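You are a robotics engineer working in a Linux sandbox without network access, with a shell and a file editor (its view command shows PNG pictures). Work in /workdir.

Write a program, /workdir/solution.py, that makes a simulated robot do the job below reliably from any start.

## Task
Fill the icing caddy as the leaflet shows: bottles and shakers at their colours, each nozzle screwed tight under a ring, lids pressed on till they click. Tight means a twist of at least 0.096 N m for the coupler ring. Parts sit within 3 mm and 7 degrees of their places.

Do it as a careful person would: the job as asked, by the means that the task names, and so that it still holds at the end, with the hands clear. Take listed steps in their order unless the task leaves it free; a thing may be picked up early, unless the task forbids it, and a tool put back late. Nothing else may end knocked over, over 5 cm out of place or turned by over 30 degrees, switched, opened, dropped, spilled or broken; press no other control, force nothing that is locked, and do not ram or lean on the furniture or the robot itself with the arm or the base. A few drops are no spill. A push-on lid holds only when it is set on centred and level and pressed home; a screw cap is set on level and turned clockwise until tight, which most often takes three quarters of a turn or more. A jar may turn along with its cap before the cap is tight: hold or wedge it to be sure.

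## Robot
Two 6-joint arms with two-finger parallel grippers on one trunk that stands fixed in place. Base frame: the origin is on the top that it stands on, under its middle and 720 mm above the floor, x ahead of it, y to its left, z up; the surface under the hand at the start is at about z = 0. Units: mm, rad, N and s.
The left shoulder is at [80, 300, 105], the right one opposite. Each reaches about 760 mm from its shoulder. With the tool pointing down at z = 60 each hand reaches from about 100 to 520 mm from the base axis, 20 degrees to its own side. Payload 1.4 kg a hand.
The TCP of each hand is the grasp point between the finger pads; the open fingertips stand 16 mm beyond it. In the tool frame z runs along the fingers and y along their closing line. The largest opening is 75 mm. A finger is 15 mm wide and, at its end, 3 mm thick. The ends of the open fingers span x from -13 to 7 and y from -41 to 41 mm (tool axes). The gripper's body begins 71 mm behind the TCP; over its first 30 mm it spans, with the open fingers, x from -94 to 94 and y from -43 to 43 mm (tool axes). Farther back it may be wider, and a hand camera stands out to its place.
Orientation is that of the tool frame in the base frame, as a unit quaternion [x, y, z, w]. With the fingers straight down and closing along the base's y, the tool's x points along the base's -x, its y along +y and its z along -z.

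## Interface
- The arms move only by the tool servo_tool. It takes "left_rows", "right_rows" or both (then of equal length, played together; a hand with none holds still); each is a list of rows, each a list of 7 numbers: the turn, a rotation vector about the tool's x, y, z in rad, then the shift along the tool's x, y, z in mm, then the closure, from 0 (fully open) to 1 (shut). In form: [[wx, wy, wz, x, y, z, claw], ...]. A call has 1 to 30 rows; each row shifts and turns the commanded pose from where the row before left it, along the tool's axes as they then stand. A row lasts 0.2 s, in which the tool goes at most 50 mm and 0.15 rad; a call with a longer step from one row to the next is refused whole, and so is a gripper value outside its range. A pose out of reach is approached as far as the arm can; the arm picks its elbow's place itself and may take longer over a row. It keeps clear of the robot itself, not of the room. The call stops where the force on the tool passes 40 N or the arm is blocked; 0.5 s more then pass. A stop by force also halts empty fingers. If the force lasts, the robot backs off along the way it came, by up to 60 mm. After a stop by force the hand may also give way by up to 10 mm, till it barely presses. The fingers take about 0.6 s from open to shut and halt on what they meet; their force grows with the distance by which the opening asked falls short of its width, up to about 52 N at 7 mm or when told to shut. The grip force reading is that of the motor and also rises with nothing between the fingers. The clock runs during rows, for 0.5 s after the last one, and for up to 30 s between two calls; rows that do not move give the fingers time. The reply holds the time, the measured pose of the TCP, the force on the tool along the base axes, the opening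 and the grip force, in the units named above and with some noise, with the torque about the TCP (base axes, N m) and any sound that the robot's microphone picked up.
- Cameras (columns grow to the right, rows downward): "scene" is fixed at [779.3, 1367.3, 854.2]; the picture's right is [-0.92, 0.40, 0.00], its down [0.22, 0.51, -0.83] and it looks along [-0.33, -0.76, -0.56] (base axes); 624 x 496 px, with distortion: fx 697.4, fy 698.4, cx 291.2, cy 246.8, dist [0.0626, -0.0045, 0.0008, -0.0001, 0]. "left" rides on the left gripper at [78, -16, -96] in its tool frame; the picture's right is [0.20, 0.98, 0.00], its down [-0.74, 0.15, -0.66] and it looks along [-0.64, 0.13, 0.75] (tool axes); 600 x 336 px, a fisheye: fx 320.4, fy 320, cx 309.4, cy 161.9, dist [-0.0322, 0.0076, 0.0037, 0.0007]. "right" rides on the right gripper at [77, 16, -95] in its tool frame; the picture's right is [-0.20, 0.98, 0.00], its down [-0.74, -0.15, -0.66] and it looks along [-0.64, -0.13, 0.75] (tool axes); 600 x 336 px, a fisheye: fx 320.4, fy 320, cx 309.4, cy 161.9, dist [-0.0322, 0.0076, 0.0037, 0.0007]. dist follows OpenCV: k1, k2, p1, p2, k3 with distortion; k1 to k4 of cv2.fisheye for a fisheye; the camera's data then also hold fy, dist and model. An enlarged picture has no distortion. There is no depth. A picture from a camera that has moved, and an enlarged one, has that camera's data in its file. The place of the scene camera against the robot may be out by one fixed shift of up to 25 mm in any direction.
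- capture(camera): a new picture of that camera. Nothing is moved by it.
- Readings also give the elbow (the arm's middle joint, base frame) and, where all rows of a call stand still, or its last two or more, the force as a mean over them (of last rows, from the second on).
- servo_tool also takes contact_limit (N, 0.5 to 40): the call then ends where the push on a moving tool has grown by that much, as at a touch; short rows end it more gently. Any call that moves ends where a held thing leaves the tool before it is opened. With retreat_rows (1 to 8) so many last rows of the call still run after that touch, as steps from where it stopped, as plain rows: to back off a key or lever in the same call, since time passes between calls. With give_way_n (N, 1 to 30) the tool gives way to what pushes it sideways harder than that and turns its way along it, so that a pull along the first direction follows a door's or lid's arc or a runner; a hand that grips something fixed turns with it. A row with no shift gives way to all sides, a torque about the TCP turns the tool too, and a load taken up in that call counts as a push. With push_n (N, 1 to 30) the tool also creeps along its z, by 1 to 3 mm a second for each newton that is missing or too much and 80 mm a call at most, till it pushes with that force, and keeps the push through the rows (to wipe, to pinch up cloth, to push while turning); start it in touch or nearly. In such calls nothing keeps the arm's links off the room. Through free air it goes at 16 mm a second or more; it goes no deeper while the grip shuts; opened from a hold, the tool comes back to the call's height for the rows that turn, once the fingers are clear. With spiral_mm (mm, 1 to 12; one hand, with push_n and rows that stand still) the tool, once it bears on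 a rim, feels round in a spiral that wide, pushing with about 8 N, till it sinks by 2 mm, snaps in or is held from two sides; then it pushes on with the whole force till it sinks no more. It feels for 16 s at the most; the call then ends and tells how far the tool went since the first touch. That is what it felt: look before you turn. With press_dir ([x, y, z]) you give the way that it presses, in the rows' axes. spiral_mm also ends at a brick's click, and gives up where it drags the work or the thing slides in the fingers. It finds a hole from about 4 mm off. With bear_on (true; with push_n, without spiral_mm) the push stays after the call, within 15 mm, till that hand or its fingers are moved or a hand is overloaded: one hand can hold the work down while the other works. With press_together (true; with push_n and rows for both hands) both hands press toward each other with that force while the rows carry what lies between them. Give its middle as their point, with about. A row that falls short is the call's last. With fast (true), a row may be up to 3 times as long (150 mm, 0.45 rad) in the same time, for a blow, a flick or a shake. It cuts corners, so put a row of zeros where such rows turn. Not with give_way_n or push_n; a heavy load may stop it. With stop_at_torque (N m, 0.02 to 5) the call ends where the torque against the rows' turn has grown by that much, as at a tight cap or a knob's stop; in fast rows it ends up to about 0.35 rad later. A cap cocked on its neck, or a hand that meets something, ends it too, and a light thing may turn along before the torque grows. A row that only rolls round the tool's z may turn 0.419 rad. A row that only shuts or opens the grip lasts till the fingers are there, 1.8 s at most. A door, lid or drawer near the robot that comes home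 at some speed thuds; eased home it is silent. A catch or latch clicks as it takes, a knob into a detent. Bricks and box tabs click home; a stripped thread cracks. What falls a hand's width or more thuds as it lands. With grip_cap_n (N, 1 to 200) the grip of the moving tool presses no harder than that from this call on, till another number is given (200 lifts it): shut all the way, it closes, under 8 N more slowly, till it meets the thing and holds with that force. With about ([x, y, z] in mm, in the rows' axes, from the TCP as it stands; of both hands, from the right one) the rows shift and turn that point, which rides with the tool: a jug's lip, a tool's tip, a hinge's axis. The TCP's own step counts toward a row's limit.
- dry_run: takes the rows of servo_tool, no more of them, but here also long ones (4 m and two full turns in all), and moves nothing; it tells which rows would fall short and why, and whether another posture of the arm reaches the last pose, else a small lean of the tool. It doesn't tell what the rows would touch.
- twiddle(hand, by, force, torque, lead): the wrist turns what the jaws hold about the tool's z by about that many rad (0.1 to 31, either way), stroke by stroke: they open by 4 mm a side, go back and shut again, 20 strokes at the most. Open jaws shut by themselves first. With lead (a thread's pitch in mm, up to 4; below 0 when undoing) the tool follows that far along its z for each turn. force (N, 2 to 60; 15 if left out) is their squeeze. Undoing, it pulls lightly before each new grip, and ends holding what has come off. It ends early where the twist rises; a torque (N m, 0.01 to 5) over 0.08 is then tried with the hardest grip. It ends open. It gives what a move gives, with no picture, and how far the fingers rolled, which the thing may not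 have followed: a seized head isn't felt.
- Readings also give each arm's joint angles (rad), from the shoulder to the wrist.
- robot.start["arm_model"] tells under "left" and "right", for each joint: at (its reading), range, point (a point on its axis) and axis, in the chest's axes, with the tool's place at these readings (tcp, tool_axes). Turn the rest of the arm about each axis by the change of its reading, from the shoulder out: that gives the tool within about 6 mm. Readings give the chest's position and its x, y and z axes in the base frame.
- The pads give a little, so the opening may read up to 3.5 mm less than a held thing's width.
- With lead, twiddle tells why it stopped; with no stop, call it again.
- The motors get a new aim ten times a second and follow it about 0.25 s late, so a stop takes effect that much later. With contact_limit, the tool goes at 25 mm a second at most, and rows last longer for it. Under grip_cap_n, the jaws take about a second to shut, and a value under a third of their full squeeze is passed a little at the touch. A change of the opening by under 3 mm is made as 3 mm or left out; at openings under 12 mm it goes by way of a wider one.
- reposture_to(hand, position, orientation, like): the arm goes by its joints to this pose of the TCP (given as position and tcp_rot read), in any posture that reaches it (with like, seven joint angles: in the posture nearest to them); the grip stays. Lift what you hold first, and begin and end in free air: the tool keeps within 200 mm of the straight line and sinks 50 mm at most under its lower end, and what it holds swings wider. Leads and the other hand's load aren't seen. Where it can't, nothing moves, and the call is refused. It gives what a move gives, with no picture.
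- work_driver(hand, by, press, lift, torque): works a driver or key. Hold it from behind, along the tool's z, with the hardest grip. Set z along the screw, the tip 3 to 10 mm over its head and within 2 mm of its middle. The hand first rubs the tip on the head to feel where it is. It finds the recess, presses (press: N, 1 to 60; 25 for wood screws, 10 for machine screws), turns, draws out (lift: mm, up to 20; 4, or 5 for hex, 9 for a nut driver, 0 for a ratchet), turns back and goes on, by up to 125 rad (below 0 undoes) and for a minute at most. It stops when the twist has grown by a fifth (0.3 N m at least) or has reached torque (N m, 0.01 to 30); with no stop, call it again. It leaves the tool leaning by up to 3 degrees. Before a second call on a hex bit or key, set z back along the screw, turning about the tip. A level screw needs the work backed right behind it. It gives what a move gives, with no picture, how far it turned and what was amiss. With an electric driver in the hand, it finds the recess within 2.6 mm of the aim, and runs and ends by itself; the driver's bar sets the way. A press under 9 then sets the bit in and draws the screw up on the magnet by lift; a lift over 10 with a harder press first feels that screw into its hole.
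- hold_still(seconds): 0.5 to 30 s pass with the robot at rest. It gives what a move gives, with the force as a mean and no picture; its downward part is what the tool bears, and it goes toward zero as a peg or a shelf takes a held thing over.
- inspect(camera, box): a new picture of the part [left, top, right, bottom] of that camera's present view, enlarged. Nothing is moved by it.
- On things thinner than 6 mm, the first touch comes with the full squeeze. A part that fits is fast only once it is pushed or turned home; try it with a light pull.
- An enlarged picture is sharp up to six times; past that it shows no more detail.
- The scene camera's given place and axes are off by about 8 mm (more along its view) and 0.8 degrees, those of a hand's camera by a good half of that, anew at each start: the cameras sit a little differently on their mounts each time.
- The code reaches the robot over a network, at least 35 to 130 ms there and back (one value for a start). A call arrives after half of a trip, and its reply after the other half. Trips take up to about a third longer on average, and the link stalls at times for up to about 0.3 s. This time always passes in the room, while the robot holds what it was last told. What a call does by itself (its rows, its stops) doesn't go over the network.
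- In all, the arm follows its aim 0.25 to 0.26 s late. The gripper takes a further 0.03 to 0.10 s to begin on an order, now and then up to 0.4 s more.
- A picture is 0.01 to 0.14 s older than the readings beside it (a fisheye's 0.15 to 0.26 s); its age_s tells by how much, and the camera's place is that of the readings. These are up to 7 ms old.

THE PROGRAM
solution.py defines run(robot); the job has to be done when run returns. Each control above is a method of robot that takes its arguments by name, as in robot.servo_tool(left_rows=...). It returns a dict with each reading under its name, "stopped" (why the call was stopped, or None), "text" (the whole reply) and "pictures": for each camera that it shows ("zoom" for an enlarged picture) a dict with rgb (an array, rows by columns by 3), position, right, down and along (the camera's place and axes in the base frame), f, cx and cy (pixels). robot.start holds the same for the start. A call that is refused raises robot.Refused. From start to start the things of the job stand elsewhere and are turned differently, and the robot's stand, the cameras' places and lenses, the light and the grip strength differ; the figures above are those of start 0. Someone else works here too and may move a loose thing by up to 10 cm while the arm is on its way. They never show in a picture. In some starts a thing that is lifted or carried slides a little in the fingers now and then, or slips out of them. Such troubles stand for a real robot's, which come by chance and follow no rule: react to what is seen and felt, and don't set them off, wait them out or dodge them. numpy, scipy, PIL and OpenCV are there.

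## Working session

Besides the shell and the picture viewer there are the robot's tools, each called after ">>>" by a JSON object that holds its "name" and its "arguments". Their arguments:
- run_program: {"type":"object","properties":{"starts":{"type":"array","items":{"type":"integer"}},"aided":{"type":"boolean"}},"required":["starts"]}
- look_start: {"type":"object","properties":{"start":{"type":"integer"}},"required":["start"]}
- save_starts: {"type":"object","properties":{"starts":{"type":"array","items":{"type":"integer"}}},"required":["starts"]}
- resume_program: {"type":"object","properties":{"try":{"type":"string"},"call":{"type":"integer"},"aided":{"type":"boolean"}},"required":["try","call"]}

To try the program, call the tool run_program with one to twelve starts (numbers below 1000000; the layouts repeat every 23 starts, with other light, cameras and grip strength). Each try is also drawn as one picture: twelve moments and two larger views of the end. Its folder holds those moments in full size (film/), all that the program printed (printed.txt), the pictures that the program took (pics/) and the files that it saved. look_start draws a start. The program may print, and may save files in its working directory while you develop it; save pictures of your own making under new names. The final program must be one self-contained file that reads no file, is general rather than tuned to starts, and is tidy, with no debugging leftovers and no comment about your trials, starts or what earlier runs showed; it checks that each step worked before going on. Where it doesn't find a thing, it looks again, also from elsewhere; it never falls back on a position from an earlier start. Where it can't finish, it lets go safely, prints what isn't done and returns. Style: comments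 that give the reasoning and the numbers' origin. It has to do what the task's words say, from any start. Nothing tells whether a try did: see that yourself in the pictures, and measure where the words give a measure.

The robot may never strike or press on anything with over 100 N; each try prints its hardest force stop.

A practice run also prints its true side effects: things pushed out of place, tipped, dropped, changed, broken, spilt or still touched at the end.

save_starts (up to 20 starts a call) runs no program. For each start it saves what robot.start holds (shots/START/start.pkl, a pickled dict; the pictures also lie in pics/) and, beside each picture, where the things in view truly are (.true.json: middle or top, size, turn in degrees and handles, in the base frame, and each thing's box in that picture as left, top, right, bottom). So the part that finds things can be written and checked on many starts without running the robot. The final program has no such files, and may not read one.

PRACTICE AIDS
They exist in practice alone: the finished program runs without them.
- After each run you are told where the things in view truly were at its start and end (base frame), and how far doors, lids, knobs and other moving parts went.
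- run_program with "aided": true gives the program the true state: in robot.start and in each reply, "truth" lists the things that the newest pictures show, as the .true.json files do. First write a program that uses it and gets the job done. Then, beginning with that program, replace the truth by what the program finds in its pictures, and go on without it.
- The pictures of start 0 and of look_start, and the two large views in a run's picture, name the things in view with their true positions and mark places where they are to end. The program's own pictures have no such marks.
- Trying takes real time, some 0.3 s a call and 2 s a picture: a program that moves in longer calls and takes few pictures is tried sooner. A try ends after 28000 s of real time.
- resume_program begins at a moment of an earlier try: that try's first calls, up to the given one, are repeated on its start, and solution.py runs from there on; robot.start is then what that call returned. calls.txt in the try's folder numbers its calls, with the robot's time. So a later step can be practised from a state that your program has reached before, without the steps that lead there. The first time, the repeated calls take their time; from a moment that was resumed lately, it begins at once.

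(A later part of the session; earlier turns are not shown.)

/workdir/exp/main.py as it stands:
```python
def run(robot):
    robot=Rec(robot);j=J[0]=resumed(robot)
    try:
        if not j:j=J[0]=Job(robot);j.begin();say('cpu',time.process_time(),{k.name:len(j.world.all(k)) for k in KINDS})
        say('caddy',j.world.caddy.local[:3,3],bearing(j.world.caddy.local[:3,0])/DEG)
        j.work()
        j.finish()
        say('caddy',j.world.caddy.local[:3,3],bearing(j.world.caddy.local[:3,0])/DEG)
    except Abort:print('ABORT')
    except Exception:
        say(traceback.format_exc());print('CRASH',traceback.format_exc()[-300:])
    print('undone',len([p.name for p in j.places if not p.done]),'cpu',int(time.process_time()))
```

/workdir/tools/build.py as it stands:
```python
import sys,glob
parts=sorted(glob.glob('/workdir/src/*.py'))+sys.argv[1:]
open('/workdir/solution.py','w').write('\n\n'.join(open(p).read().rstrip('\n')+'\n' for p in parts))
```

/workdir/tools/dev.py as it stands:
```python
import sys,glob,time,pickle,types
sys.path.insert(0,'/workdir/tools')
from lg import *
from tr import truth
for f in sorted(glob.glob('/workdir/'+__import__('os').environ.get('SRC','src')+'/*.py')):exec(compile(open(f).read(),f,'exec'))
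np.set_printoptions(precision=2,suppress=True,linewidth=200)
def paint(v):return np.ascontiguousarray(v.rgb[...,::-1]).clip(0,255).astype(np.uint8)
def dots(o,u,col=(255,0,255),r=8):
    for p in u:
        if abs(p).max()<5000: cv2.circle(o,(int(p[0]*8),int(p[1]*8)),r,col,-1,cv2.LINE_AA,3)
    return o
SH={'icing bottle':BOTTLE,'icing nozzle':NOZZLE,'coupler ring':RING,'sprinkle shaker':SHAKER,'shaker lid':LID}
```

```bash
cd /workdir && cat src/f_eyes.py
```

```text
# ---------------------------------------------------------------------------------------------
# Looking with the hand's camera
# ---------------------------------------------------------------------------------------------
def scan(view, camera, shape, rests, slack, tiles, size):
    """Poses on the table at which a shape's outline lies best on edges, as (merit, pose).

    Within a tile of the picture the outline hardly changes, so it is only slid about there.
    """
    slides = np.array(list(itertools.product(range(-size // 2, size // 2, slack), repeat=2)))
    to_camera, middle, found = inverse(camera), UP * shape.height / 2, []

    def placed(rest, pixel):
        centre = apply(rest, middle)
        return shifted(rest, view.meets(camera, pixel, centre[2] + MAT.height) - centre)

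    for centre, rest in itertools.product(tiles, rests):
        _, pixels, normals = view.outline(shape, to_camera @ placed(rest, centre))
        every = 1 + len(pixels) // 80
        pixels, normals = pixels[::every], normals[::every]
        merit = all_round(view.support(pixels + slides[:, None], normals, slack), view.way(normals))
        found.append((merit.max(), rest, centre + slides[merit.argmax()]))
    found.sort(key=lambda f: -f[0])
    return [(merit, placed(rest, pixel)) for merit, rest, pixel in found[:8]]


class Eyes:
    """Takes pictures, finds things in them, and tells the world what they show."""

    SEEN = 0.4  # true fits score 0.5 to 0.9 from near; clutter and shadows stay under 0.35
    FAINT, SURE = 0.3, 0.55  # from afar, a score between these may be either

    def __init__(self, robot, pilot):
        self.robot, self.pilot, self.world, self.room = robot, pilot, pilot.world, pilot.room
        self.side = pilot.arm.side
        self.lens = View(robot.start["pictures"][self.side])
        self.labels = self.white = None
        self.random = np.random.default_rng(0)

    def picture(self, points, margin):
        """An enlarged picture of these points of the base frame, with a margin in rad. It shows a
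        square of the plane z = 1 in the camera's frame, which is kept inside the lens's field."""
        world, lens = self.world, self.lens
        field = np.tan(np.minimum(lens.centre, lens.size - lens.centre) / lens.f)
        points = apply(inverse(world.pose(world.camera)), points)
        flat = np.clip(points[:, :2] / np.maximum(points[:, 2:], 1), -field, field)
        half = np.clip(np.ptp(flat, axis=0).max() / 2 + margin, 0.12, field.min())
        middle = np.clip((flat.max(0) + flat.min(0)) / 2, half - field, field - half)
        corners = [[*(middle + offset), 1] for offset in itertools.product((-half, half), repeat=2)]
        box = np.sort(lens.pixel(np.array(corners)), 0)[1:3].ravel().round().astype(int).tolist()
        picture = self.robot.inspect(camera=self.side, box=box)["pictures"]["zoom"]
        # The camera's place in a picture's data is a finer reading of the arm than the tool's.
        world.arm.reading = world.arm.chain.joints(camera_pose(picture) @ inverse(world.given_mount))
        return picture

    def refit(self, view, thing, least=0.15, enough=None):
        """Fit a thing where it is thought to be. True if it is seen, False if it is not there,
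        None if less than the least share of it is in view. A part that sits on another has so
        little room that a faint fit is enough."""
        world, before = self.world, self.world.P.copy()
        enough = enough or (self.FAINT if thing.parent else self.SEEN)
        for _ in range(2):
            fit = world.fit(view, thing)
            log("fit", thing, fit, view)
            if fit.shown >= least and fit.score >= enough and not self.mistaken(view, thing, fit):
                self.accept(view, thing, fit)
                return True
            if fit.shown < least or thing in (world.mat, world.held):
                break
            # Try once more, as if the arm and the thing were farther off than they are thought to be.
            world.slacken(4)
            if not thing.parent:
                world.loosen(thing, spread(0, 1, 4, 1))
        world.P = before
        return None if fit.shown < least else False

    def mistaken(self, view, thing, fit):
        """Whether a loose part's fit is only fair and the colour wrong, as on the mat's edge."""
        if fit.score > self.SURE or thing not in self.world.loose():
            return False
        tints = self.tints(view, fit.pose, thing.kind.paint, [thing])
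        return tints is not None and not self.plausible(thing.kind, tints)

    def accept(self, view, thing, fit):
        """Take in a fit, and what it shows of a part's colour."""
        self.world.accept(thing, fit)
        if thing.kind in (BOTTLES, SHAKERS):
            tints = self.tints(view, fit.pose, thing.kind.paint, [thing])
            if tints is not None:
                thing.unlike.append(self.unlike(tints))

    def close_view(self, things, also):
        """A view of the parts among these things, and of some points besides."""
        points = [apply(self.world.pose(t), t.shape.skin) for t in things if t.kind]
        picture = self.picture(np.vstack([*points, *also]), 0.06)
        # At over 5 pixels to the mm, edges are too blurred and the ring's knurls show.
        return View(picture, 5 * norm(np.vstack(points) - picture["position"]).mean() / picture["f"])

    def look(self, *things, also=(), view=None):
        """Fit these things in one picture, and tell of each whether it is seen."""
        view = view or self.close_view(things, also)
        return [self.refit(view, thing, 0.15 if thing.kind else 0.05) for thing in things]

    def look_at_fingers(self):
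        """Learn how the camera sits on the hand."""
        hand = self.world.hand
        hand.shape.opening = self.world.arm.opening
        picture = self.picture(apply(self.world.pose(hand), hand.shape.outline(UP)[0]), 0.03)
        return self.refit(View(picture), hand)

    def tints(self, view, T, points, but):
        """The colours, bar their brightness, at points of a thing with the pose T in the camera's
        frame. None if too few of the points show."""
        points = apply(T, points)
        free = view.holds(view.pixel(points)) & ~self.world.cover(but)(points)
        return unit(view.sample(view.rgb, view.pixel(points[free]))) if free.mean() > 0.4 else None

    def unlike(self, tints):
        """How far a part's colour lies from each label's. Red mixed with a white neck, with glare
        or with the mat that shows through looks brown, so the best quarter of the points counts."""
        return np.quantile(norm(tints[:, None] - self.labels), 0.25, 0)

    def find_caddy(self, points):
        """Seek the caddy round each of these points in turn, and read its labels."""
        world = self.world
        for point in points:
            if self.pilot.lookout(point, 430) and self.spot_caddy(self.picture([point], 0.6)):
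                if self.labels is not None:
                    return
                point = world.caddy.local[:3, 3]
                for turn in (0, 2, 4):
                    if self.pilot.lookout(point, 380, turn) and self.read_labels():
                        return
        raise Trouble("the caddy is not to be seen")

    def spot_caddy(self, picture):
        """Seek the caddy at any turn. Till it is found, the camera may be 5 degrees off."""
        world, view = self.world, View(picture, 0.45)
        camera = world.pose(world.camera)
        rests = [pose(about(2, a * DEG)) for a in range(0, 360, 6)]
        tiles = itertools.product(*(range(34, n, 68) for n in view.size))
        doubt = in_axes(spread(3, 2, 5, 12), camera[:3, :3].T)
        cover = world.cover([t for t in world.things if t.parent or not t.kind])
        fits = [Fit(view, CADDY, inverse(camera) @ T, doubt, cover, 2)
                for _, T in scan(view, camera, CADDY, rests, 4, tiles, 68)]
        fit = Fit(View(picture), CADDY, max(fits, key=lambda f: f.merit).pose, doubt / 10, cover)
        log("caddy", fit.score, fit.shown)
        if fit.score < 0.55 or fit.shown < 0.6:
            return False
        T = camera @ fit.pose
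        level = pose(about(2, bearing(T[:3, 0])), [*T[:2, 3], MAT.height]), spread(0.05, 10, 40, 0.3)
        world.caddy = world.caddy or world.add(CADDY, *level)
        world.put(world.caddy, *level)
        world.accept(world.caddy, fit)
        if not world.mat:  # it lies square under the caddy, with more of it to the left
            world.mat = world.add(MAT, world.caddy.local @ pose(p=[-103, -14, -MAT.height]),
                                  spread(0.02, 1, 10, 0.1))
        return True

    def read_labels(self):
        """The seven labels' colours, and the caddy's own white beside them."""
        caddy = self.world.caddy
        view = View(self.picture(apply(caddy.local, CADDY.border[0]), 0.03))
        if self.refit(view, caddy):
            T = self.world.relative(caddy, self.world.camera)[0]
            patches = [self.tints(view, T, rectangle(at, (10, 2.5), 3)[0], [caddy])
                       for at in (*CADDY.labels, [32.5, -15, CADDY.height])]
            if all(tints is not None for tints in patches):
                colours = unit([np.median(tints, 0) for tints in patches])
                self.labels, self.white = colours[:7], colours[7]
        return self.labels is not None

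    def plausible(self, kind, tints):
        """Bottles and shakers have a label's colour, rings are as white as the caddy, lids teal."""
        if tints is None:
            return False
        colour = unit(np.median(tints, 0))
        if kind in (BOTTLES, SHAKERS):
            labels = self.labels[:4] if kind is BOTTLES else self.labels[4:]
            return norm(labels - colour).min() < 0.27
        red, green, _ = colour / self.white
        return {RINGS: norm(colour - self.white) < 0.13, LIDS: green > 1.15 * red,
                NOZZLES: green < 1.15 * red}[kind]

    def vacant(self, points):
        """Whether loose parts could lie at these points of the table."""
        world = self.world
        on_mat, on_caddy = (apply(inverse(thing.local), points) for thing in (world.mat, world.caddy))
        plan, base = points[..., :2], world.chain.base[:2]
        return ((self.room.behind(points) > 0) & (MAT.distance(on_mat) < 300)
                & (norm(plan - base) < 800) & (norm(plan) > 45)
                & (box_distance(np.abs(plan) - np.abs(base), PLATE.half[:2]) > 0)
                & (box_distance(on_caddy[..., :2], CADDY.half[:2]) > 0))

    def in_sight(self, points):
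        """Whether neither a thing nor the robot stands between the camera and these points."""
        world = self.world
        camera = world.pose(world.camera)
        sights = np.linspace(camera[:3, 3], points, 20)
        shoulder, elbow, *_ = world.chain.links(world.arm.q)
        gaps = [segment_distance(sights, a, b).min(0) - radius
                for a, b, radius in [*self.room.rods, (shoulder, elbow, 40)]]
        return (np.min(gaps, 0) > 0) & ~world.cover([world.mat])(apply(inverse(camera), points))

    def seek_leaflet(self, view):
        """Vote on where the leaflet's blank foot is. Beside the caddy's white, wood has at most
        0.75 as much blue to its red, and paper at least 0.85."""
        world = self.world
        strip = apply(world.mat.local,
                      [[(x, 170 + 0.53 * z, z) for z in (15, 25, 35)] for x in Room.ALONG])
        pixels = view.pixel(apply(inverse(world.pose(world.camera)), strip))
        seen = view.holds(pixels).all(1) & self.in_sight(strip[:, 1])
        red, _, blue = (np.median(view.sample(view.rgb, pixels), 1) / self.white).T
        self.room.paper += seen * np.sign(blue - 0.8 * red)

    def marks(self, view):
        """Points over the table round which edges run every way, the plainest first. Parts come
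        to 0.065 and more on this measure, the grain of wood and of the picture to 0.04."""
        maps, camera = view.edge_maps(0), self.world.pose(self.world.camera)
        busy = np.min([cv2.GaussianBlur(a + b, (0, 0), 9) for a, b in zip(maps[::2], maps[1::2])], 0)
        rows, columns = np.nonzero((busy == cv2.dilate(busy, disc(12))) & (busy > 0.05))
        pixels = np.c_[columns, rows][np.argsort(-busy[rows, columns])]
        return [view.meets(camera, pixel, 20) for pixel in pixels]

    def unexplained(self, mark):
        """Whether a mark is in the open, and not on or at the edge of something known."""
        sight = np.linspace(self.world.pose(self.world.camera)[:3, 3], mark, 40)
        return (self.vacant(mark) and self.in_sight(circle(4, mark, 6)[0]).all()
                and self.room.free(mark - UP * 12) > 3 and self.room.behind(sight).min() > -5)

    def identify(self, picture, mark, tilts, least):
        """Add the part that lies at a mark, if it scores over least; give its score and middle.
        tilts tells in how many ways each kind may have fallen."""
        world, coarse = self.world, View(picture, 0.45)
        camera = world.pose(world.camera)
        at, guesses = apply(inverse(camera), mark), []
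        for kind in KINDS:
            size = int(1.7 * kind.shape.size * coarse.f[0] / at[2])
            for rests in [kind.standing] + kind.fallen[:tilts[kind]]:
                best = scan(coarse, camera, kind.shape, rests, 2 + size // 100,
                            [coarse.pixel(at)], size)
                guesses += [(merit, kind, T) for merit, T in best[:2] if merit > 0.12]
        guesses.sort(key=lambda guess: -guess[0])
        return self.adopt(View(picture),
                          [(kind, *world.resting(kind, T, 2)) for _, kind, T in guesses[:7]], least)

    def adopt(self, view, guesses, least):
        """Fit guesses, each a kind, a pose and its covariance. The one that accounts for the most
        edge is added if it scores over least. Gives its score and middle."""
        world, found = self.world, []
        camera = world.pose(world.camera)
        for kind, T, doubt in guesses:
            middle = apply(T, UP * kind.shape.height / 2)
            if (self.room.free(middle) < 3
                    or any(norm(middle - world.middle(t)) < 18 for t in world.loose())):
                continue
            fit = Fit(view, kind.shape, inverse(camera) @ T,
                      in_axes(doubt + spread(0.5, 0, 0, 3), camera[:3, :3].T), world.cover([]), 2)
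            tints = self.tints(view, fit.pose, kind.paint, [])
            log("guess", kind, fit, view, tints)
            if fit.score > self.FAINT and fit.shown > 0.55 and self.plausible(kind, tints):
                edge = (fit.score - self.FAINT) * len(fit.outline(fit.pose)[0]) ** 0.5
                found.append((edge, kind, T, doubt, fit, tints))
        if not found:
            return 0.0, None
        _, kind, T, doubt, fit, tints = max(found, key=lambda f: f[0])
        if fit.score > least:
            thing = world.add(kind.shape, T, doubt + spread(0, 0, 20, 0))
            thing.kind, thing.unlike = kind, [self.unlike(tints)]
            world.accept(thing, fit)
            log("found", thing, fit, view)
        return fit.score, apply(camera @ fit.pose, UP * kind.shape.height / 2)

    def survey(self, point, tilts):
        """From where the arm is, check on what is known round a point and seek what is not.
        Gives the view, and the marks that need a closer look."""
        world, view = self.world, View(self.picture([point], 0.6))
        self.refit(view, world.caddy)
        self.refit(view, world.mat, 0.1)
        self.seek_leaflet(view)
        for thing in world.loose():
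            if self.refit(view, thing, 0.7) is False and self.look(thing) == [False]:
                world.things.remove(thing)
        tried, doubtful, picture, centre = [], [], None, None
        for mark in self.marks(view):
            if self.unexplained(mark) and all(norm(mark - other) > 18 for other in tried):
                if picture is None or norm(mark - centre) > 30:
                    picture, centre = self.picture(circle(80, mark, 8)[0], 0), mark
                score, middle = self.identify(picture, mark, tilts, self.SURE)
                if score <= self.SURE:
                    tried.append(mark)
                    doubtful.append((score, middle))
        return view, [middle for score, middle in sorted(doubtful, key=lambda d: -d[0]) if score]

    def examine(self, mark, tilts):
        """Go close to a mark and add the part that lies there, if any."""
        if self.room.free(mark) > 3 and self.pilot.lookout(mark, 210):
            view = View(self.picture(circle(110, mark, 8)[0], 0), 0.6)
            for thing in self.world.loose():
                self.refit(view, thing, 0.7)
            self.identify(self.picture(circle(70, mark, 8)[0], 0), mark, tilts, self.SEEN)

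    def seek_on_caddy(self, kind, near):
        """Seek a dropped part that lies on the caddy or leans on it, beginning at the end near a
        point. The edges of all that is known are blotted out, as the pockets look like parts."""
        world = self.world
        rests = [shifted(T, UP * CADDY.height) for T in sum(kind.fallen, kind.standing)]
        rests += [shifted(laid(kind.shape, tilt, turn), UP * 8)
                  for tilt in (15, 35, 55, 75, 115, 140) for turn in range(0, 360, 20)]
        ends = apply(world.caddy.local, [[x, 0, CADDY.height] for x in (-75, 75)])
        for turn, end in itertools.product((0, 4), ends[np.argsort(norm(ends - near))]):
            if len(world.all(kind)) < kind.count and self.pilot.lookout(end, 290, turn):
                picture = self.picture([end], 0.5)
                fine, coarse = View(picture), View(picture, 0.45)
                self.look(world.caddy, *world.loose(), view=fine)
                for thing in world.things:
                    coarse.blot(coarse.outline(thing.shape, world.relative(thing, world.camera)[0])[1])
                tiles = itertools.product(*(range(n // 8, n, n // 4) for n in coarse.size))
                best = scan(coarse, world.pose(world.camera), kind.shape, rests, 3,
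                            tiles, coarse.size[0] // 4)
                score, _ = self.adopt(
                    fine, [(kind, T, spread(7, 10, 3, 6)) for _, T in best], self.SEEN)
                if score > self.SEEN and not self.confirm(world.things[-1]):
                    world.things.pop()

    def find_leaflet(self):
        """Look at those stretches of the mat's back edge that no survey has shown."""
        for x in (-220, 220, 0):
            point = apply(self.world.mat.local, [x, 180, 20])
            if (np.mean(self.room.paper[np.abs(Room.ALONG - x) < 110] != 0) < 0.6
                    and self.pilot.lookout(point, 380)):
                view = View(self.picture([point], 0.6))
                self.look(self.world.caddy, view=view)
                self.seek_leaflet(view)

    def confirm(self, thing):
        """Whether a thing is still there: it is, unless two closer looks from aside miss it."""
        missed = 0
        for turn in (1, 3, 5):
            if missed < 2 and self.pilot.lookout(self.world.middle(thing), 220, turn):
                seen = self.look(thing.parent or self.world.caddy, thing)[1]
                if seen:
                    return True
                missed += seen is False
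        return missed < 2

    def search(self, kinds, near=None):
        """Look the table over till all parts of these kinds are known, beginning near a point
        or else on the mat. What a first round misses is sought from nearer and from aside."""
        world = self.world
        spots = apply(world.mat.local, list(itertools.product(
            range(-600, 601, 40), range(-420, 301, 40), [10])))
        far, caddy_round = MAT.distance(apply(inverse(world.mat.local), spots)), None
        if near is not None:
            far = norm(spots - near)
            # What was dropped over the caddy is sought there first, else after a round on the table.
            caddy_round = int(CADDY.distance(apply(inverse(world.caddy.local), near)) > 40)
        close = norm(spots[:, None] - spots) < 140  # what one picture is sure to cover

        def complete():
            return all(len(world.all(kind)) >= kind.count for kind in kinds)

        for again in range(3):
            if again == caddy_round:
                self.seek_on_caddy(kinds[0], near)
            # Rings, lids and bottles stand unless they were dropped; the others may lie anyway.
            tilts = {kind: 2 if kind in kinds and (again or near is not None) else
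                     int(kind in (NOZZLES, SHAKERS)) for kind in KINDS}
            unseen, examined = np.exp(-np.maximum(far, 0) / 100), []
            for _ in range(14):
                if complete():
                    return
                vacant = self.vacant(spots)
                best = (vacant * (close @ (vacant * unseen))).argmax()
                turn = self.random.uniform(0, 2 * np.pi) if again else 0
                if self.pilot.lookout(spots[best], 300 if again else 380, turn):
                    view, doubtful = self.survey(spots[best], tilts)
                    pixels = view.pixel(apply(inverse(world.pose(world.camera)), spots))
                    unseen[view.holds(pixels, 35) & self.in_sight(spots) & self.vacant(spots)] = 0
                    for mark in doubtful:
                        if not complete() and all(norm(mark - other) > 25 for other in examined):
                            self.examine(mark, tilts)
                            examined.append(mark)
                unseen[close[best]] *= 0.3
```

```bash
cd /workdir && python3 tools/build.py exp/devlog.py exp/main.py && cat exp/resume.txt; cat exp/devlog.py
```

```text
030_start4 948
import pickle,time,os,sys,traceback,re
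np.set_printoptions(precision=1,suppress=True,linewidth=200)
OUT=open('log.txt','w');J=[None];NCALL=[0];NF=[0]
def say(*a):print(NCALL[0],*a,file=OUT,flush=True)
def nm(t):return t.kind.name if t.kind else type(t.shape).__name__
def dg(m):return 'rot %s xyz %s'%(m[:3]/DEG,m[3:])
def snap(name,view,fit):
    o=np.ascontiguousarray(view.rgb[...,::-1]).clip(0,255).astype(np.uint8)
    for T,col in((fit.guess,(255,128,0)),(fit.pose,(255,0,255))):
        for p in view.pixel(fit.outline(T)[0]):cv2.circle(o,(int(p[0]*8),int(p[1]*8)),7,col,-1,cv2.LINE_AA,3)
    os.makedirs('fits',exist_ok=True);NF[0]+=1;cv2.imwrite('fits/%03d_%s_%d.jpg'%(NCALL[0],name,NF[0]),o)
def short(r):
    s=J[0].arm.side;extra=[l for l in r['text'].split('\n') if not re.match(r'(left|right|chest|time)[_ :]',l)]
    return 't %s F %s M %s open %s gf %s %s %s'%(r.get('time'),r[s+'_wrist_force'],r[s+'_moment'],r[s+'_opening'],r[s+'_grip_force'],r['stopped'] or '',' | '.join(extra))
class Abort(BaseException):pass
NT=[0];MAXT=[9]
def log(tag,*a):
    W=J[0].world
    if tag=='TROUBLE':
        NT[0]+=1
        if not isinstance(a[0],Trouble):say(traceback.format_exc());NT[0]+=2
        if NT[0]>MAXT[0]:say('TROUBLE',a[0]);raise Abort
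    if tag=='checkpoint':checkpoint(J[0]);say('errors',(W.errors[:12]/DEG).round(2).tolist(),W.errors[24:26]/DEG,W.errors[26:],'sd',np.sqrt(np.diag(W.P)[26:29]),'lag',(J[0].arm.lag-Arm.LAG)*1e3,'off',J[0].arm.offset*1e3)
    elif tag=='fit':
        t,f,v=a
        if f.shown>0:say('  fit',nm(t),'%.2f %.2f'%(f.score,f.shown),dg(step_between(f.guess,f.pose)))
        if f.shown>.05 and (W.held or f.score<.45):snap(nm(t),v,f)
    elif tag=='guess':
        k,f,v,c=a;say('    guess',k.name,int(lean(W.pose(W.camera)@f.pose)/DEG),'%.2f %.2f'%(f.score,f.shown),None if c is None else (np.median(c,0)*100).round())
    elif tag=='found':
        t,f,v=a;say('found',nm(t),apply(t.local,UP*t.shape.height/2),int(lean(t.local)/DEG),'%.2f'%f.score,(t.unlike[0]*100).round());snap('found',v,f)
    elif tag=='move':say('  move',((J[0].arm.q-a[1])*1000).round(),short(a[0]))
    elif tag=='plan':
        band,tool,halt,thing,place=a[1];say('PLAN',place.name,'%.1f'%a[0],'at',thing.local[:3,3],'lean',int(lean(thing.local)/DEG),'w',band.width,'q',W.chain.joints(tool).round(2).tolist(),'tilt',180-int(lean(tool)/DEG),'halt',None if halt is None else (halt[:3,3],int(lean(halt)/DEG)))
    elif tag in('pickmiss','hover','seated'):say(tag,dg(a[0]))
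    elif tag=='pushed':say(tag,dg(a[0]))
    elif tag=='placed':say(tag,a[0],dg(a[1]))
    elif tag in('grip','reply'):say(tag,short(a[0]))
    elif tag=='down':say(tag,a[0][:3,3],int(lean(a[0])/DEG))
    else:say(tag,*[round(float(x),2) if isinstance(x,(float,np.floating)) else x for x in a])
class Rec:
    def __init__(s,r):s.r=r;s.start=r.start;s.Refused=r.Refused;s.f=open('replies.pkl','wb');pickle.dump(r.start,s.f)
    def __getattr__(s,name):
        def call(**kw):
            rep=getattr(s.r,name)(**kw);NCALL[0]+=1
            lite=dict(rep,pictures={k:{a:b for a,b in p.items() if a!='rgb'} for k,p in rep.get('pictures',{}).items()})
            pickle.dump((name,kw,lite),s.f);s.f.flush();return rep
        return call
def _names():return {id(v):k for k,v in _G.items() if isinstance(v,(type,Solid,Kind))}
_G=globals()
def checkpoint(j):
    names=_names();os.makedirs('ck',exist_ok=True)
    class P(pickle.Pickler):
        def persistent_id(s,o):return 'ROBOT' if isinstance(o,Rec) else names.get(id(o)) if getattr(o,'__module__','').startswith('<') else None
    with open('ck/%d.pkl'%NCALL[0],'wb') as f:P(f).dump(j)
    say('CHECKPOINT',NCALL[0])
def resumed(robot):
    if robot.start.get('time',0)<1:return None
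    run,n=open('/workdir/exp/resume.txt').read().split();NCALL[0]=int(n)
    class U(pickle.Unpickler):
        def persistent_load(s,k):return robot if k=='ROBOT' else _G[k]
    return U(open(f'/workdir/runs/{run}/ck/{n}.pkl','rb')).load()
```

>>> {"name": "run_program", "arguments": {"starts": [1003,1007,1010]}}

```text
start 1003: the program ran to its end; ended at 2139 s after 1304 calls; force stops 0; side effects: none; picture: runs/042_start1003/film.png
truly, at the start (base frame, mm): sprinkle shaker middle [548.0, 616.0, 16.0], turned -130.0 degrees; icing bottle middle [597.0, 400.0, 49.0], turned -135.0 degrees; icing nozzle middle [392.0, 305.0, 22.0], turned 158.0 degrees; icing bottle middle [697.0, 300.0, 49.0], turned 11.0 degrees; icing nozzle middle [340.0, 286.0, 22.0], turned 54.0 degrees; icing bottle middle [658.0, 460.0, 49.0], turned -135.0 degrees; icing nozzle middle [137.0, 226.0, 16.0], turned 82.0 degrees; icing bottle middle [684.0, 406.0, 49.0], turned 138.0 degrees; icing nozzle middle [145.0, 202.0, 8.0], turned 38.0 degrees; sprinkle shaker middle [533.0, 513.0, 32.0], turned -134.0 degrees; sprinkle shaker middle [475.0, 356.0, 32.0], turned -79.0 degrees; coupler ring middle [209.0, 53.0, 14.0], turned -135.0 degrees; coupler ring middle [133.0, -11.0, 14.0], turned 68.0 degrees; coupler ring middle [182.0, 105.0, 14.0], turned -30.0 degrees; coupler ring middle [60.0, 148.0, 8.0], turned 47.0 degrees; shaker lid middle [258.0, 4.0, 13.0], turned -135.0 degrees
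truly, at the end (base frame, mm): sprinkle shaker middle [353.0, 162.0, 38.0], turned 129.0 degrees; icing bottle middle [467.0, 184.0, 55.0], turned 134.0 degrees; icing nozzle middle [422.0, 140.0, 106.0], turned 90.0 degrees; icing bottle middle [422.0, 140.0, 55.0], turned 45.0 degrees; icing nozzle middle [467.0, 184.0, 106.0], turned 30.0 degrees; icing bottle middle [376.0, 94.0, 55.0], turned 133.0 degrees; icing nozzle middle [376.0, 95.0, 106.0], turned -68.0 degrees; icing bottle middle [330.0, 50.0, 55.0], turned 45.0 degrees; icing nozzle middle [159.0, 203.0, 8.0], turned 6.0 degrees; sprinkle shaker middle [398.0, 207.0, 38.0], turned 12.0 degrees; sprinkle shaker middle [307.0, 118.0, 38.0], turned -107.0 degrees; coupler ring middle [467.0, 184.0, 88.0], turned -60.0 degrees; coupler ring middle [376.0, 94.0, 88.0], turned 42.0 degrees; coupler ring middle [422.0, 140.0, 88.0], turned 34.0 degrees; coupler ring middle [60.0, 148.0, 8.0], turned 47.0 degrees; shaker lid middle [353.0, 162.0, 63.0], turned 0.0 degrees
no nozzle is to be found within reach
no nozzle is to be found within reach
undone 2 cpu 175

start 1007: the program ran to its end; ended at 2140 s after 1228 calls; force stops 0; side effects: none; picture: runs/042_start1007/film.png
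truly, at the start (base frame, mm): sprinkle shaker middle [575.0, 642.0, 16.0], turned -134.0 degrees; icing bottle middle [593.0, 435.0, 49.0], turned 86.0 degrees; icing nozzle middle [395.0, 423.0, 16.0], turned 133.0 degrees; icing bottle middle [717.0, 380.0, 49.0], turned 108.0 degrees; icing nozzle middle [354.0, 323.0, 22.0], turned 146.0 degrees; icing bottle middle [717.0, 528.0, 49.0], turned 88.0 degrees; icing nozzle middle [278.0, 346.0, 16.0], turned 17.0 degrees; icing bottle middle [758.0, 462.0, 49.0], turned 177.0 degrees; icing nozzle middle [231.0, 284.0, 8.0], turned -142.0 degrees; sprinkle shaker middle [638.0, 520.0, 32.0], turned 59.0 degrees; sprinkle shaker middle [510.0, 412.0, 32.0], turned -69.0 degrees; coupler ring middle [244.0, 88.0, 14.0], turned -135.0 degrees; coupler ring middle [193.0, 22.0, 14.0], turned 90.0 degrees; coupler ring middle [192.0, 207.0, 11.0], turned 12.0 degrees; coupler ring middle [168.0, 107.0, 14.0], turned -25.0 degrees; shaker lid middle [313.0, 21.0, 13.0], turned 137.0 degrees
truly, at the end (base frame, mm): sprinkle shaker middle [389.0, 198.0, 38.0], turned -173.0 degrees; icing bottle middle [501.0, 220.0, 55.0], turned 45.0 degrees; icing nozzle middle [411.0, 131.0, 106.0], turned 110.0 degrees; icing bottle middle [457.0, 175.0, 55.0], turned 133.0 degrees; icing nozzle middle [501.0, 220.0, 106.0], turned 142.0 degrees; icing bottle middle [411.0, 130.0, 55.0], turned -45.0 degrees; icing nozzle middle [457.0, 175.0, 106.0], turned 22.0 degrees; icing bottle middle [366.0, 85.0, 55.0], turned 133.0 degrees; icing nozzle middle [366.0, 85.0, 106.0], turned -97.0 degrees; sprinkle shaker middle [434.0, 243.0, 38.0], turned 70.0 degrees; sprinkle shaker middle [343.0, 153.0, 38.0], turned -92.0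 degrees; coupler ring middle [457.0, 175.0, 88.0], turned -110.0 degrees; coupler ring middle [501.0, 220.0, 88.0], turned 144.0 degrees; coupler ring middle [366.0, 85.0, 88.0], turned -44.0 degrees; coupler ring middle [411.0, 130.0, 88.0], turned 24.0 degrees; shaker lid middle [389.0, 198.0, 63.0], turned -80.0 degrees
a nozzle is no longer where it was
undone 0 cpu 97

start 1010: the program ran to its end; ended at 2143 s after 1180 calls; force stops 0; side effects: none; picture: runs/042_start1010/film.png
truly, at the start (base frame, mm): sprinkle shaker middle [419.0, 682.0, 26.0], turned 13.0 degrees; icing bottle middle [515.0, 426.0, 49.0], turned -14.0 degrees; icing nozzle middle [383.0, 377.0, 22.0], turned -145.0 degrees; icing bottle middle [658.0, 410.0, 49.0], turned -135.0 degrees; icing nozzle middle [330.0, 334.0, 22.0], turned 68.0 degrees; icing bottle middle [657.0, 530.0, 49.0], turned -135.0 degrees; icing nozzle middle [180.0, 297.0, 8.0], turned -126.0 degrees; icing bottle middle [692.0, 464.0, 49.0], turned -114.0 degrees; icing nozzle middle [233.0, 216.0, 22.0], turned -35.0 degrees; sprinkle shaker middle [579.0, 569.0, 32.0], turned 62.0 degrees; sprinkle shaker middle [479.0, 507.0, 32.0], turned 118.0 degrees; coupler ring middle [209.0, 124.0, 14.0], turned -135.0 degrees; coupler ring middle [159.0, 74.0, 14.0], turned -135.0 degrees; coupler ring middle [194.0, 366.0, 8.0], turned -147.0 degrees; coupler ring middle [110.0, 124.0, 14.0], turned -135.0 degrees; shaker lid middle [252.0, 83.0, 13.0], turned -17.0 degrees
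truly, at the end (base frame, mm): sprinkle shaker middle [353.0, 233.0, 38.0], turned -105.0 degrees; icing bottle middle [467.0, 255.0, 55.0], turned -45.0 degrees; icing nozzle middle [421.0, 210.0, 106.0], turned -145.0 degrees; icing bottle middle [421.0, 210.0, 55.0], turned -48.0 degrees; icing nozzle middle [467.0, 255.0, 106.0], turned 33.0 degrees; icing bottle middle [376.0, 164.0, 55.0], turned 134.0 degrees; icing nozzle middle [330.0, 119.0, 106.0], turned -50.0 degrees; icing bottle middle [331.0, 120.0, 55.0], turned -137.0 degrees; icing nozzle middle [376.0, 164.0, 106.0], turned -112.0 degrees; sprinkle shaker middle [398.0, 278.0, 38.0], turned 87.0 degrees; sprinkle shaker middle [307.0, 188.0, 38.0], turned -131.0 degrees; coupler ring middle [467.0, 255.0, 88.0], turned -95.0 degrees; coupler ring middle [421.0, 210.0, 88.0], turned -28.0 degrees; coupler ring middle [376.0, 164.0, 88.0], turned 159.0 degrees; coupler ring middle [331.0, 120.0, 88.0], turned 100.0 degrees; shaker lid middle [398.0, 278.0, 63.0], turned 120.0 degrees
a bottle slipped out of the fingers
undone 0 cpu 138
```

```bash
cd /workdir && grep -n -E "found|PLAN|TROUBLE|CHECKPOINT" runs/042_start1003/log.txt | cut -c1-190 | head -90
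```

```text
25:11 found bottle [682.7 415.4  49. ] 0 0.63 [23. 70. 49. 11. 22. 44. 18.]
33:12 found bottle [654.3 468.8  49. ] 0 0.74 [33. 47.  5. 35. 57. 39. 25.]
41:13 found bottle [595.6 406.1  49. ] 0 0.62 [ 3. 49. 44. 18. 31. 22. 11.]
49:14 found shaker [473.6 359.2  32. ] 0 0.76 [19. 66. 45.  2. 26. 40.  8.]
78:18 found shaker [528.2 519.9  29. ] 0 0.57 [30. 82. 64. 19.  2. 55. 27.]
103:25 found lid [261.7  -1.5  12.5] 0 0.82 [54. 24. 27. 63. 84. 39. 52.]
111:26 found lid [213.1 -52.8  12.5] 0 0.74 [51. 24. 25. 60. 81. 37. 49.]
119:27 found lid [331.6 -61.3  12.5] 0 0.73 [53. 24. 26. 61. 83. 37. 50.]
134:29 found ring [135.6 -19.8  11. ] 0 0.57 [24. 38. 29. 34. 55. 20. 22.]
159:32 found ring [ 59.7 139.3   7.5] 0 0.56 [23. 38. 29. 32. 54. 20. 21.]
167:33 found ring [183.3  98.4  13.5] 0 0.62 [23. 39. 28. 31. 52. 21. 19.]
175:34 found ring [210.7  47.4  13.5] 0 0.70 [23. 39. 28. 33. 54. 20. 21.]
197:39 found nozzle [138.2 221.5  16. ] 0 0.59 [19. 45. 29. 20. 43. 25. 10.]
210:42 found nozzle [339.4 284.1  22. ] 0 0.67 [23. 43. 28. 19. 44. 24. 12.]
218:43 found nozzle [391.7 303.4  22. ] 0 0.57 [24. 56. 30. 17. 41. 35. 11.]
296:55 found shaker [542.3 616.6  16.1] 89 0.52 [22. 30. 30. 31. 52.  3. 20.]
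323:62 found bottle [697.4 303.   46.9] 0 0.66 [34.  6. 33. 47. 66. 17. 36.]
938:213 found ring [ 27.7 426.8  16.9] 91 0.84 [21. 40. 29. 30. 51. 20. 18.]
943:214 CHECKPOINT 214
947:214 PLAN pink bottle 8.7 at [596.  402.    5.9] lean 0 w 24.6 q [0.18, 0.87, 0.79, 1.01, -0.05, -0.09] tilt 28 halt (array([415.7, 353. ,   6. ]), 0)
966:231 CHECKPOINT 231
970:231 PLAN pink bottle 1.5 at [415.3 353.    6.1] lean 0 w 40 q [0.18, 0.42, 1.58, 1.05, -0.06, -0.5] tilt 7 halt None
997:251 CHECKPOINT 251
1001:251 PLAN green bottle 9.7 at [655.7 463.    5.9] lean 0 w 24.6 q [0.27, 0.96, 0.73, 0.73, -0.01, -0.0] tilt 42 halt (array([415.8, 353. ,   6. ]), 0)
1020:268 CHECKPOINT 268
1024:268 PLAN green bottle 1.4 at [417.1 353.4   6.1] lean 0 w 40 q [0.18, 0.43, 1.57, 1.06, -0.06, -0.5] tilt 7 halt None
1059:292 CHECKPOINT 292
1063:292 PLAN orange bottle 10.3 at [683.7 409.2   5.9] lean 0 w 24.6 q [0.19, 0.9, 0.92, 0.5, 0.1, 0.09] tilt 49 halt (array([416.1, 352.9,   6. ]), 0)
1082:309 CHECKPOINT 309
1086:309 PLAN orange bottle 1.9 at [417.8 352.9   6. ] lean 0 w 40 q [0.18, 0.43, 1.57, 1.06, -0.08, -0.65] tilt 7 halt None
1120:333 CHECKPOINT 333
1124:333 PLAN blue bottle 10.5 at [698.  302.9   5. ] lean 0 w 24.6 q [0.02, 0.92, 0.88, 0.51, 0.06, 0.06] tilt 49 halt (array([416.2, 353. ,   6. ]), 0)
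1143:350 CHECKPOINT 350
1147:350 PLAN blue bottle 1.3 at [418.2 355.2   6. ] lean 0 w 40 q [0.17, 0.56, 1.39, 1.21, -0.01, -0.18] tilt 1 halt None
1186:376 CHECKPOINT 376
1188:376 PLAN nozzle of the pink bottle 3.4 at [339.4 284.8   6. ] lean 0 w 19.5 q [-0.03, 0.17, 2.05, 0.82, -0.03, -0.26] tilt 7 halt None
1214:395 CHECKPOINT 395
1216:395 PLAN nozzle of the blue bottle 3.3 at [391.8 303.9   6. ] lean 0 w 19.5 q [0.06, 0.34, 1.83, 0.89, -0.08, -0.73] tilt 8 halt None
1246:415 CHECKPOINT 415
1248:417 PLAN nozzle of the green bottle 5.3 at [136.2 222.   -0. ] lean 0 w 19.5 q [-0.45, -0.15, 2.48, 1.05, 0.11, -0.43] tilt 15 halt None
1295:448 CHECKPOINT 448
1944:616 TROUBLE no nozzle is to be found within reach
1956:619 CHECKPOINT 619
2012:631 found shaker [544.7 618.1  16.2] 89 0.63 [22. 30. 29. 31. 52.  2. 19.]
2724:808 TROUBLE no nozzle is to be found within reach
2736:811 CHECKPOINT 811
2738:811 PLAN ring of the pink bottle 2.4 at [210.8  50.4   6. ] lean 0 w 34.1 q [-1.06, 0.2, 2.01, 0.84, 0.08, 0.5] tilt 7 halt None
2974:974 CHECKPOINT 974
2976:974 PLAN ring of the blue bottle 2.1 at [183.5 102.1   5.9] lean 0 w 34.1 q [-1.05, -0.01, 2.24, 0.82, 0.08, 0.51] tilt 7 halt None
3117:1071 CHECKPOINT 1071
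3119:1072 PLAN ring of the green bottle 2.0 at [134.7 -15.3   6.2] lean 0 w 34.1 q [-1.33, 0.43, 1.71, 1.0, 0.03, -0.01] tilt 1 halt None
3223:1148 CHECKPOINT 1148
3227:1148 PLAN brown shaker 3.8 at [474.4 357.4   5.9] lean 0 w 32 q [0.14, 0.68, 1.24, 1.12, -0.02, -0.09] tilt 7 halt None
3257:1169 CHECKPOINT 1169
3261:1169 PLAN red shaker 5.3 at [530.9 515.3   5.4] lean 0 w 32 q [0.31, 0.98, 0.76, 1.38, -0.12, 1.97] tilt 7 halt None
3288:1190 CHECKPOINT 1190
3292:1190 PLAN purple shaker 14.0 at [564.7 602.7  16. ] lean 89 w 32 q [0.83, 1.1, 0.82, 0.95, 0.55, -1.62] tilt 37 halt (array([433.3, 374.3,   8.1]), 7)
3313:1208 CHECKPOINT 1208
3317:1208 PLAN purple shaker 3.6 at [432.7 374.1   6. ] lean 0 w 32 q [0.2, 0.65, 1.31, 1.21, -0.0, -0.03] tilt 1 halt None
3348:1229 CHECKPOINT 1229
3350:1229 PLAN lid of the red shaker 2.2 at [211.3 -49.2   5.9] lean 0 w 34.5 q [-1.17, 0.65, 1.38, 1.12, 0.02, 0.13] tilt 1 halt None
3381:1252 CHECKPOINT 1252
3383:1252 PLAN lid of the purple shaker 2.3 at [260.6   1.3   5.8] lean 0 w 34.5 q [-1.04, 0.55, 1.55, 1.06, 0.02, 0.52] tilt 1 halt None
3419:1276 CHECKPOINT 1276
3421:1276 PLAN lid of the brown shaker 3.8 at [329.3 -59.    6.1] lean 0 w 34.5 q [-0.78, 0.78, 1.2, 1.19, 0.14, -1.47] tilt 8 halt None
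```

View /workdir/runs/042_start1003/film.png

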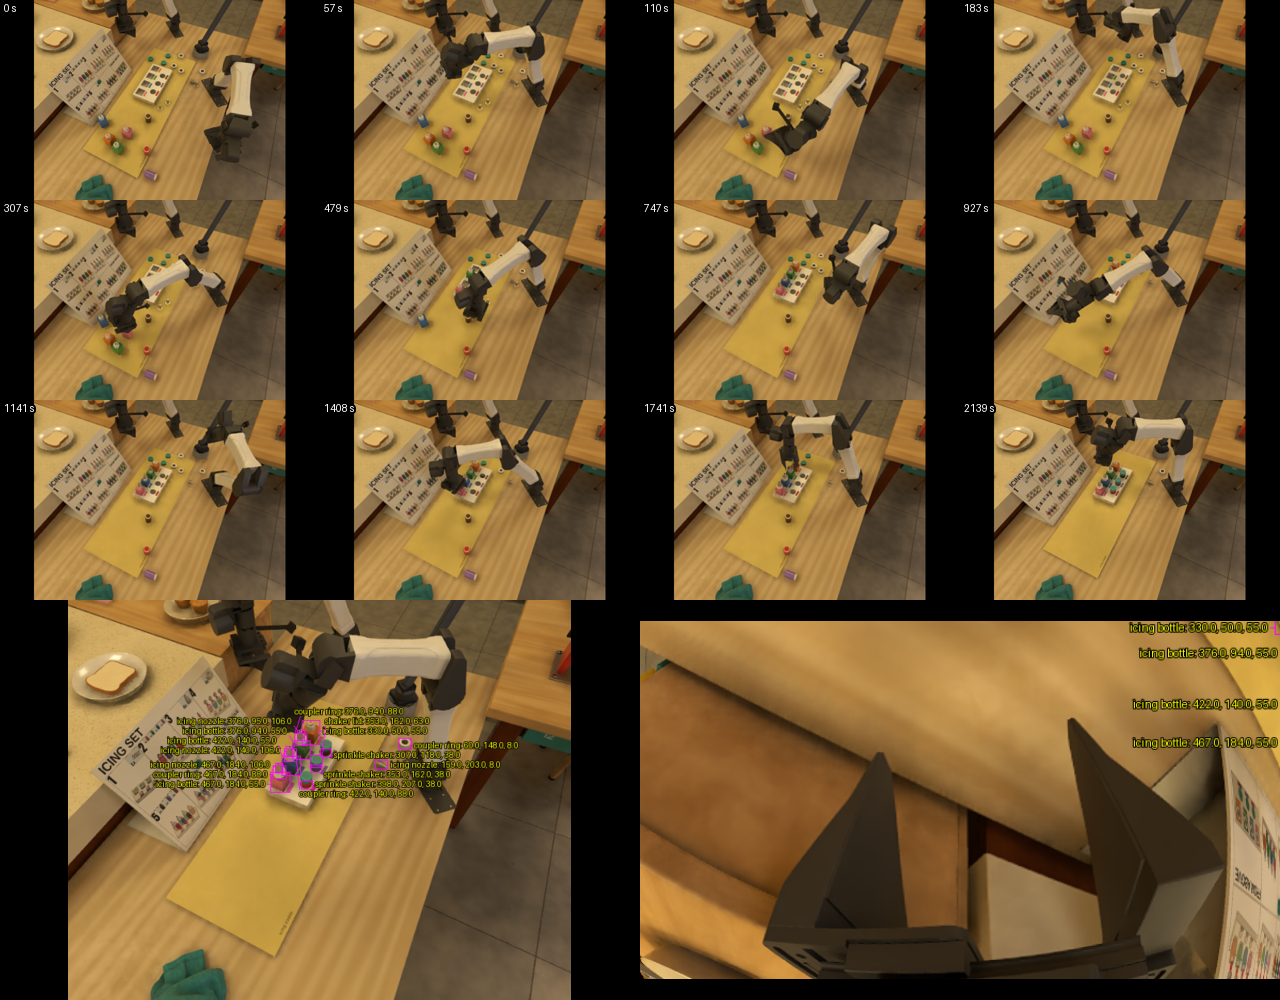

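```bash
cd /workdir && sed -n 1295,1420p runs/042_start1003/log.txt | grep -v -E "route|fit (bottle|ring|lid|shaker)" | cut -c1-130 | head -90; cat tools/ck.py
```

```text
448 CHECKPOINT 448
448 errors [0.23, 0.69, -0.77, 4.73, -1.77, 3.0, 0.0, 0.04, 0.12, 0.22, 0.61, 0.0] [-0.  -1.2] [18.1 -8.2 -3.7] sd [1.4 2.3 1.2] l
449   move [-1.  1. -2.  1. -2.  2.] t 691.5 F [-2.4, -0.1, -1.1] M [-0.04, 0.0, 0.0] open 31.3 gf 0.1  
451   fit Board 0.66 0.29 rot [0.3 0.1 0.1] xyz [-0.7 -1.8  1.3]
452     guess shaker 90 0.00 0.00 None
452     guess nozzle 104 0.00 0.00 None
453     guess bottle 0 0.13 0.13 None
453     guess bottle 0 0.25 0.09 None
453     guess shaker 89 0.21 0.26 None
453     guess shaker 89 0.27 0.26 None
453     guess shaker 0 0.12 0.12 None
453     guess nozzle 104 0.36 0.27 None
453     guess nozzle 104 0.14 1.00 [68. 64. 37.]
454     guess shaker 90 0.21 1.00 [38. 73. 58.]
454     guess shaker 89 0.22 1.00 [38. 72. 57.]
454     guess bottle 0 0.07 0.76 [36. 73. 58.]
454     guess bottle 0 0.10 0.99 [36. 72. 58.]
454     guess shaker 0 0.09 1.00 [37. 73. 58.]
454     guess nozzle 105 0.10 1.00 [36. 73. 59.]
454     guess nozzle 104 0.08 1.00 [36. 73. 58.]
455     guess bottle 3 0.26 0.20 None
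455     guess bottle 20 0.85 0.08 None
455     guess shaker 95 0.19 0.72 [60. 59. 55.]
455     guess shaker 88 0.20 0.73 [59. 58. 55.]
455     guess nozzle 13 0.13 0.90 [60. 60. 55.]
455     guess nozzle 103 0.12 1.00 [60. 59. 55.]
455     guess nozzle 101 0.13 1.00 [59. 59. 56.]
456     guess shaker 89 0.13 1.00 [37. 72. 58.]
456     guess shaker 90 0.07 0.26 None
456     guess bottle 0 0.12 0.12 None
456     guess bottle 0 0.17 0.11 None
456     guess nozzle 103 0.10 0.57 [36. 73. 58.]
456     guess shaker 0 0.06 0.90 [36. 73. 58.]
456     guess nozzle 103 0.07 0.82 [37. 73. 58.]
457   move [ -1.  16. -17.   7.   7.  -4.] t 700.5 F [0.9, -2.3, 1.6] M [-0.05, 0.0, -0.04] open 0.0 gf 42.2  
458   fit Caddy 0.88 0.07 rot [ 0.3 -0.  -0.1] xyz [-0.3 -1.5 -2.5]
458   fit Board 0.78 0.24 rot [-0.   0.3 -0.1] xyz [ 0.4 -0.8 -1.3]
459     guess bottle 2 0.20 0.94 [72. 63. 29.]
459     guess bottle 1 0.17 1.00 [72. 63. 29.]
460     guess shaker 0 0.18 1.00 [69. 61. 39.]
460     guess bottle 1 0.14 0.99 [72. 60. 35.]
460     guess bottle 2 0.16 1.00 [72. 60. 35.]
461     guess shaker 0 0.20 0.96 [72. 63. 29.]
461     guess bottle 0 0.18 1.00 [73. 62. 29.]
461     guess bottle 0 0.18 1.00 [73. 62. 29.]
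462     guess shaker 0 0.25 1.00 [71. 62. 32.]
462     guess bottle 0 0.17 0.98 [73. 62. 29.]
462     guess bottle 0 0.17 1.00 [73. 62. 28.]
463     guess bottle 2 0.18 1.00 [72. 63. 29.]
463     guess bottle 2 0.18 1.00 [72. 63. 28.]
464     guess nozzle 110 0.14 1.00 [72. 63. 29.]
464     guess nozzle 103 0.20 1.00 [72. 63. 29.]
464     guess bottle 0 0.10 1.00 [65. 61. 47.]
464     guess bottle 0 0.09 1.00 [64. 61. 46.]
464     guess shaker 89 0.16 1.00 [72. 63. 29.]
464     guess shaker 88 0.15 1.00 [72. 63. 29.]
464     guess shaker 0 0.06 1.00 [72. 63. 29.]
465   move [-2. -5. -2. 16.  9.  4.] t 706.5 F [1.7, -0.6, -0.1] M [-0.02, 0.0, 0.0] open 0.0 gf 42.2  
466   fit Caddy 0.77 0.22 rot [ 0.3  0.1 -0.1] xyz [ 0.5 -1.9 -0.4]
466   fit Board 0.94 0.18 rot [-0.1 -0.   0.1] xyz [-0.1 -0.  -0.3]
467     guess nozzle 104 0.39 0.69 [60. 58. 54.]
467     guess nozzle 102 0.38 0.70 [60. 58. 54.]
467     guess bottle 10 0.13 1.00 [72. 60. 36.]
467     guess bottle 8 0.10 1.00 [72. 60. 35.]
467     guess ring 0 0.12 0.76 [72. 60. 35.]
467     guess shaker 69 0.10 0.30 None
467     guess shaker 89 0.18 0.53 None
467     guess nozzle 104 0.15 0.86 [73. 59. 32.]
467     guess bottle 2 0.07 0.92 [72. 60. 36.]
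467     guess nozzle 103 0.19 0.70 [59. 58. 57.]
467     guess bottle 7 0.13 1.00 [72. 60. 36.]
467     guess shaker 90 0.14 0.62 None
467     guess shaker 87 0.11 0.40 [71. 60. 36.]
467     guess nozzle 0 0.13 0.55 None
467     guess nozzle 104 0.40 0.69 [60. 58. 54.]
467     guess nozzle 104 0.40 0.70 [60. 58. 54.]
467     guess shaker 89 0.10 0.67 None
467     guess shaker 89 0.22 0.45 [71. 60. 37.]
467     guess bottle 5 0.06 0.99 [72. 60. 35.]
467     guess bottle 12 0.14 0.73 [72. 60. 36.]
467     guess lid 0 0.14 0.65 [72. 60. 35.]
468   move [ 1.  1. 13. -2. -9. -2.] t 711.0 F [0.8, 0.5, 0.8] M [0.0, 0.0, -0.05] open 0.0 gf 42.0  
470     guess nozzle 102 0.25 1.00 [60. 58. 55.]
470     guess shaker 89 0.15 1.00 [72. 60. 35.]
470     guess nozzle 104 0.11 1.00 [73. 59. 34.]
470     guess bottle 0 0.10 1.00 [72. 60. 36.]
470     guess shaker 86 0.20 1.00 [73. 59. 33.]
470     guess nozzle 0 0.10 1.00 [67. 60. 44.]
470     guess bottle 2 0.06 0.98 [72. 60. 35.]
471   move [ 1.  0. -3. -6.  1.  1.] t 715.2 F [-1.7, 2.3, -1.2] M [0.01, 0.03, -0.02] open 0.0 gf 42.4  
# helpers: load a checkpoint and replies of a run
import os
exec(open('/workdir/tools/dev.py').read())
def log(*a):pass
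def replies(run):
    out=[];f=open(f'/workdir/runs/{run}/replies.pkl','rb')
    try:
        while 1:out.append(pickle.load(f))
    except EOFError:pass
    return out
def ckpt(run,n):
    class U(pickle.Unpickler):
        def persistent_load(s,k):return None if k=='ROBOT' else globals()[k]
    return U(open(f'/workdir/runs/{run}/ck/{n}.pkl','rb')).load()
def pictures(run):
    """call number -> picture dict with rgb"""
    import glob
    R=replies(run);files=sorted(glob.glob(f'/workdir/runs/{run}/pics/*_zoom.png'),key=lambda p:int(os.path.basename(p).split('_')[0]))
    calls=[i for i,r in enumerate(R) if i and r[0]=='inspect'];F=dict(zip(calls,files))
    return R,lambda n:dict(R[n][2]['pictures']['zoom'],rgb=cv2.imread(F[n])[...,::-1].copy())
```

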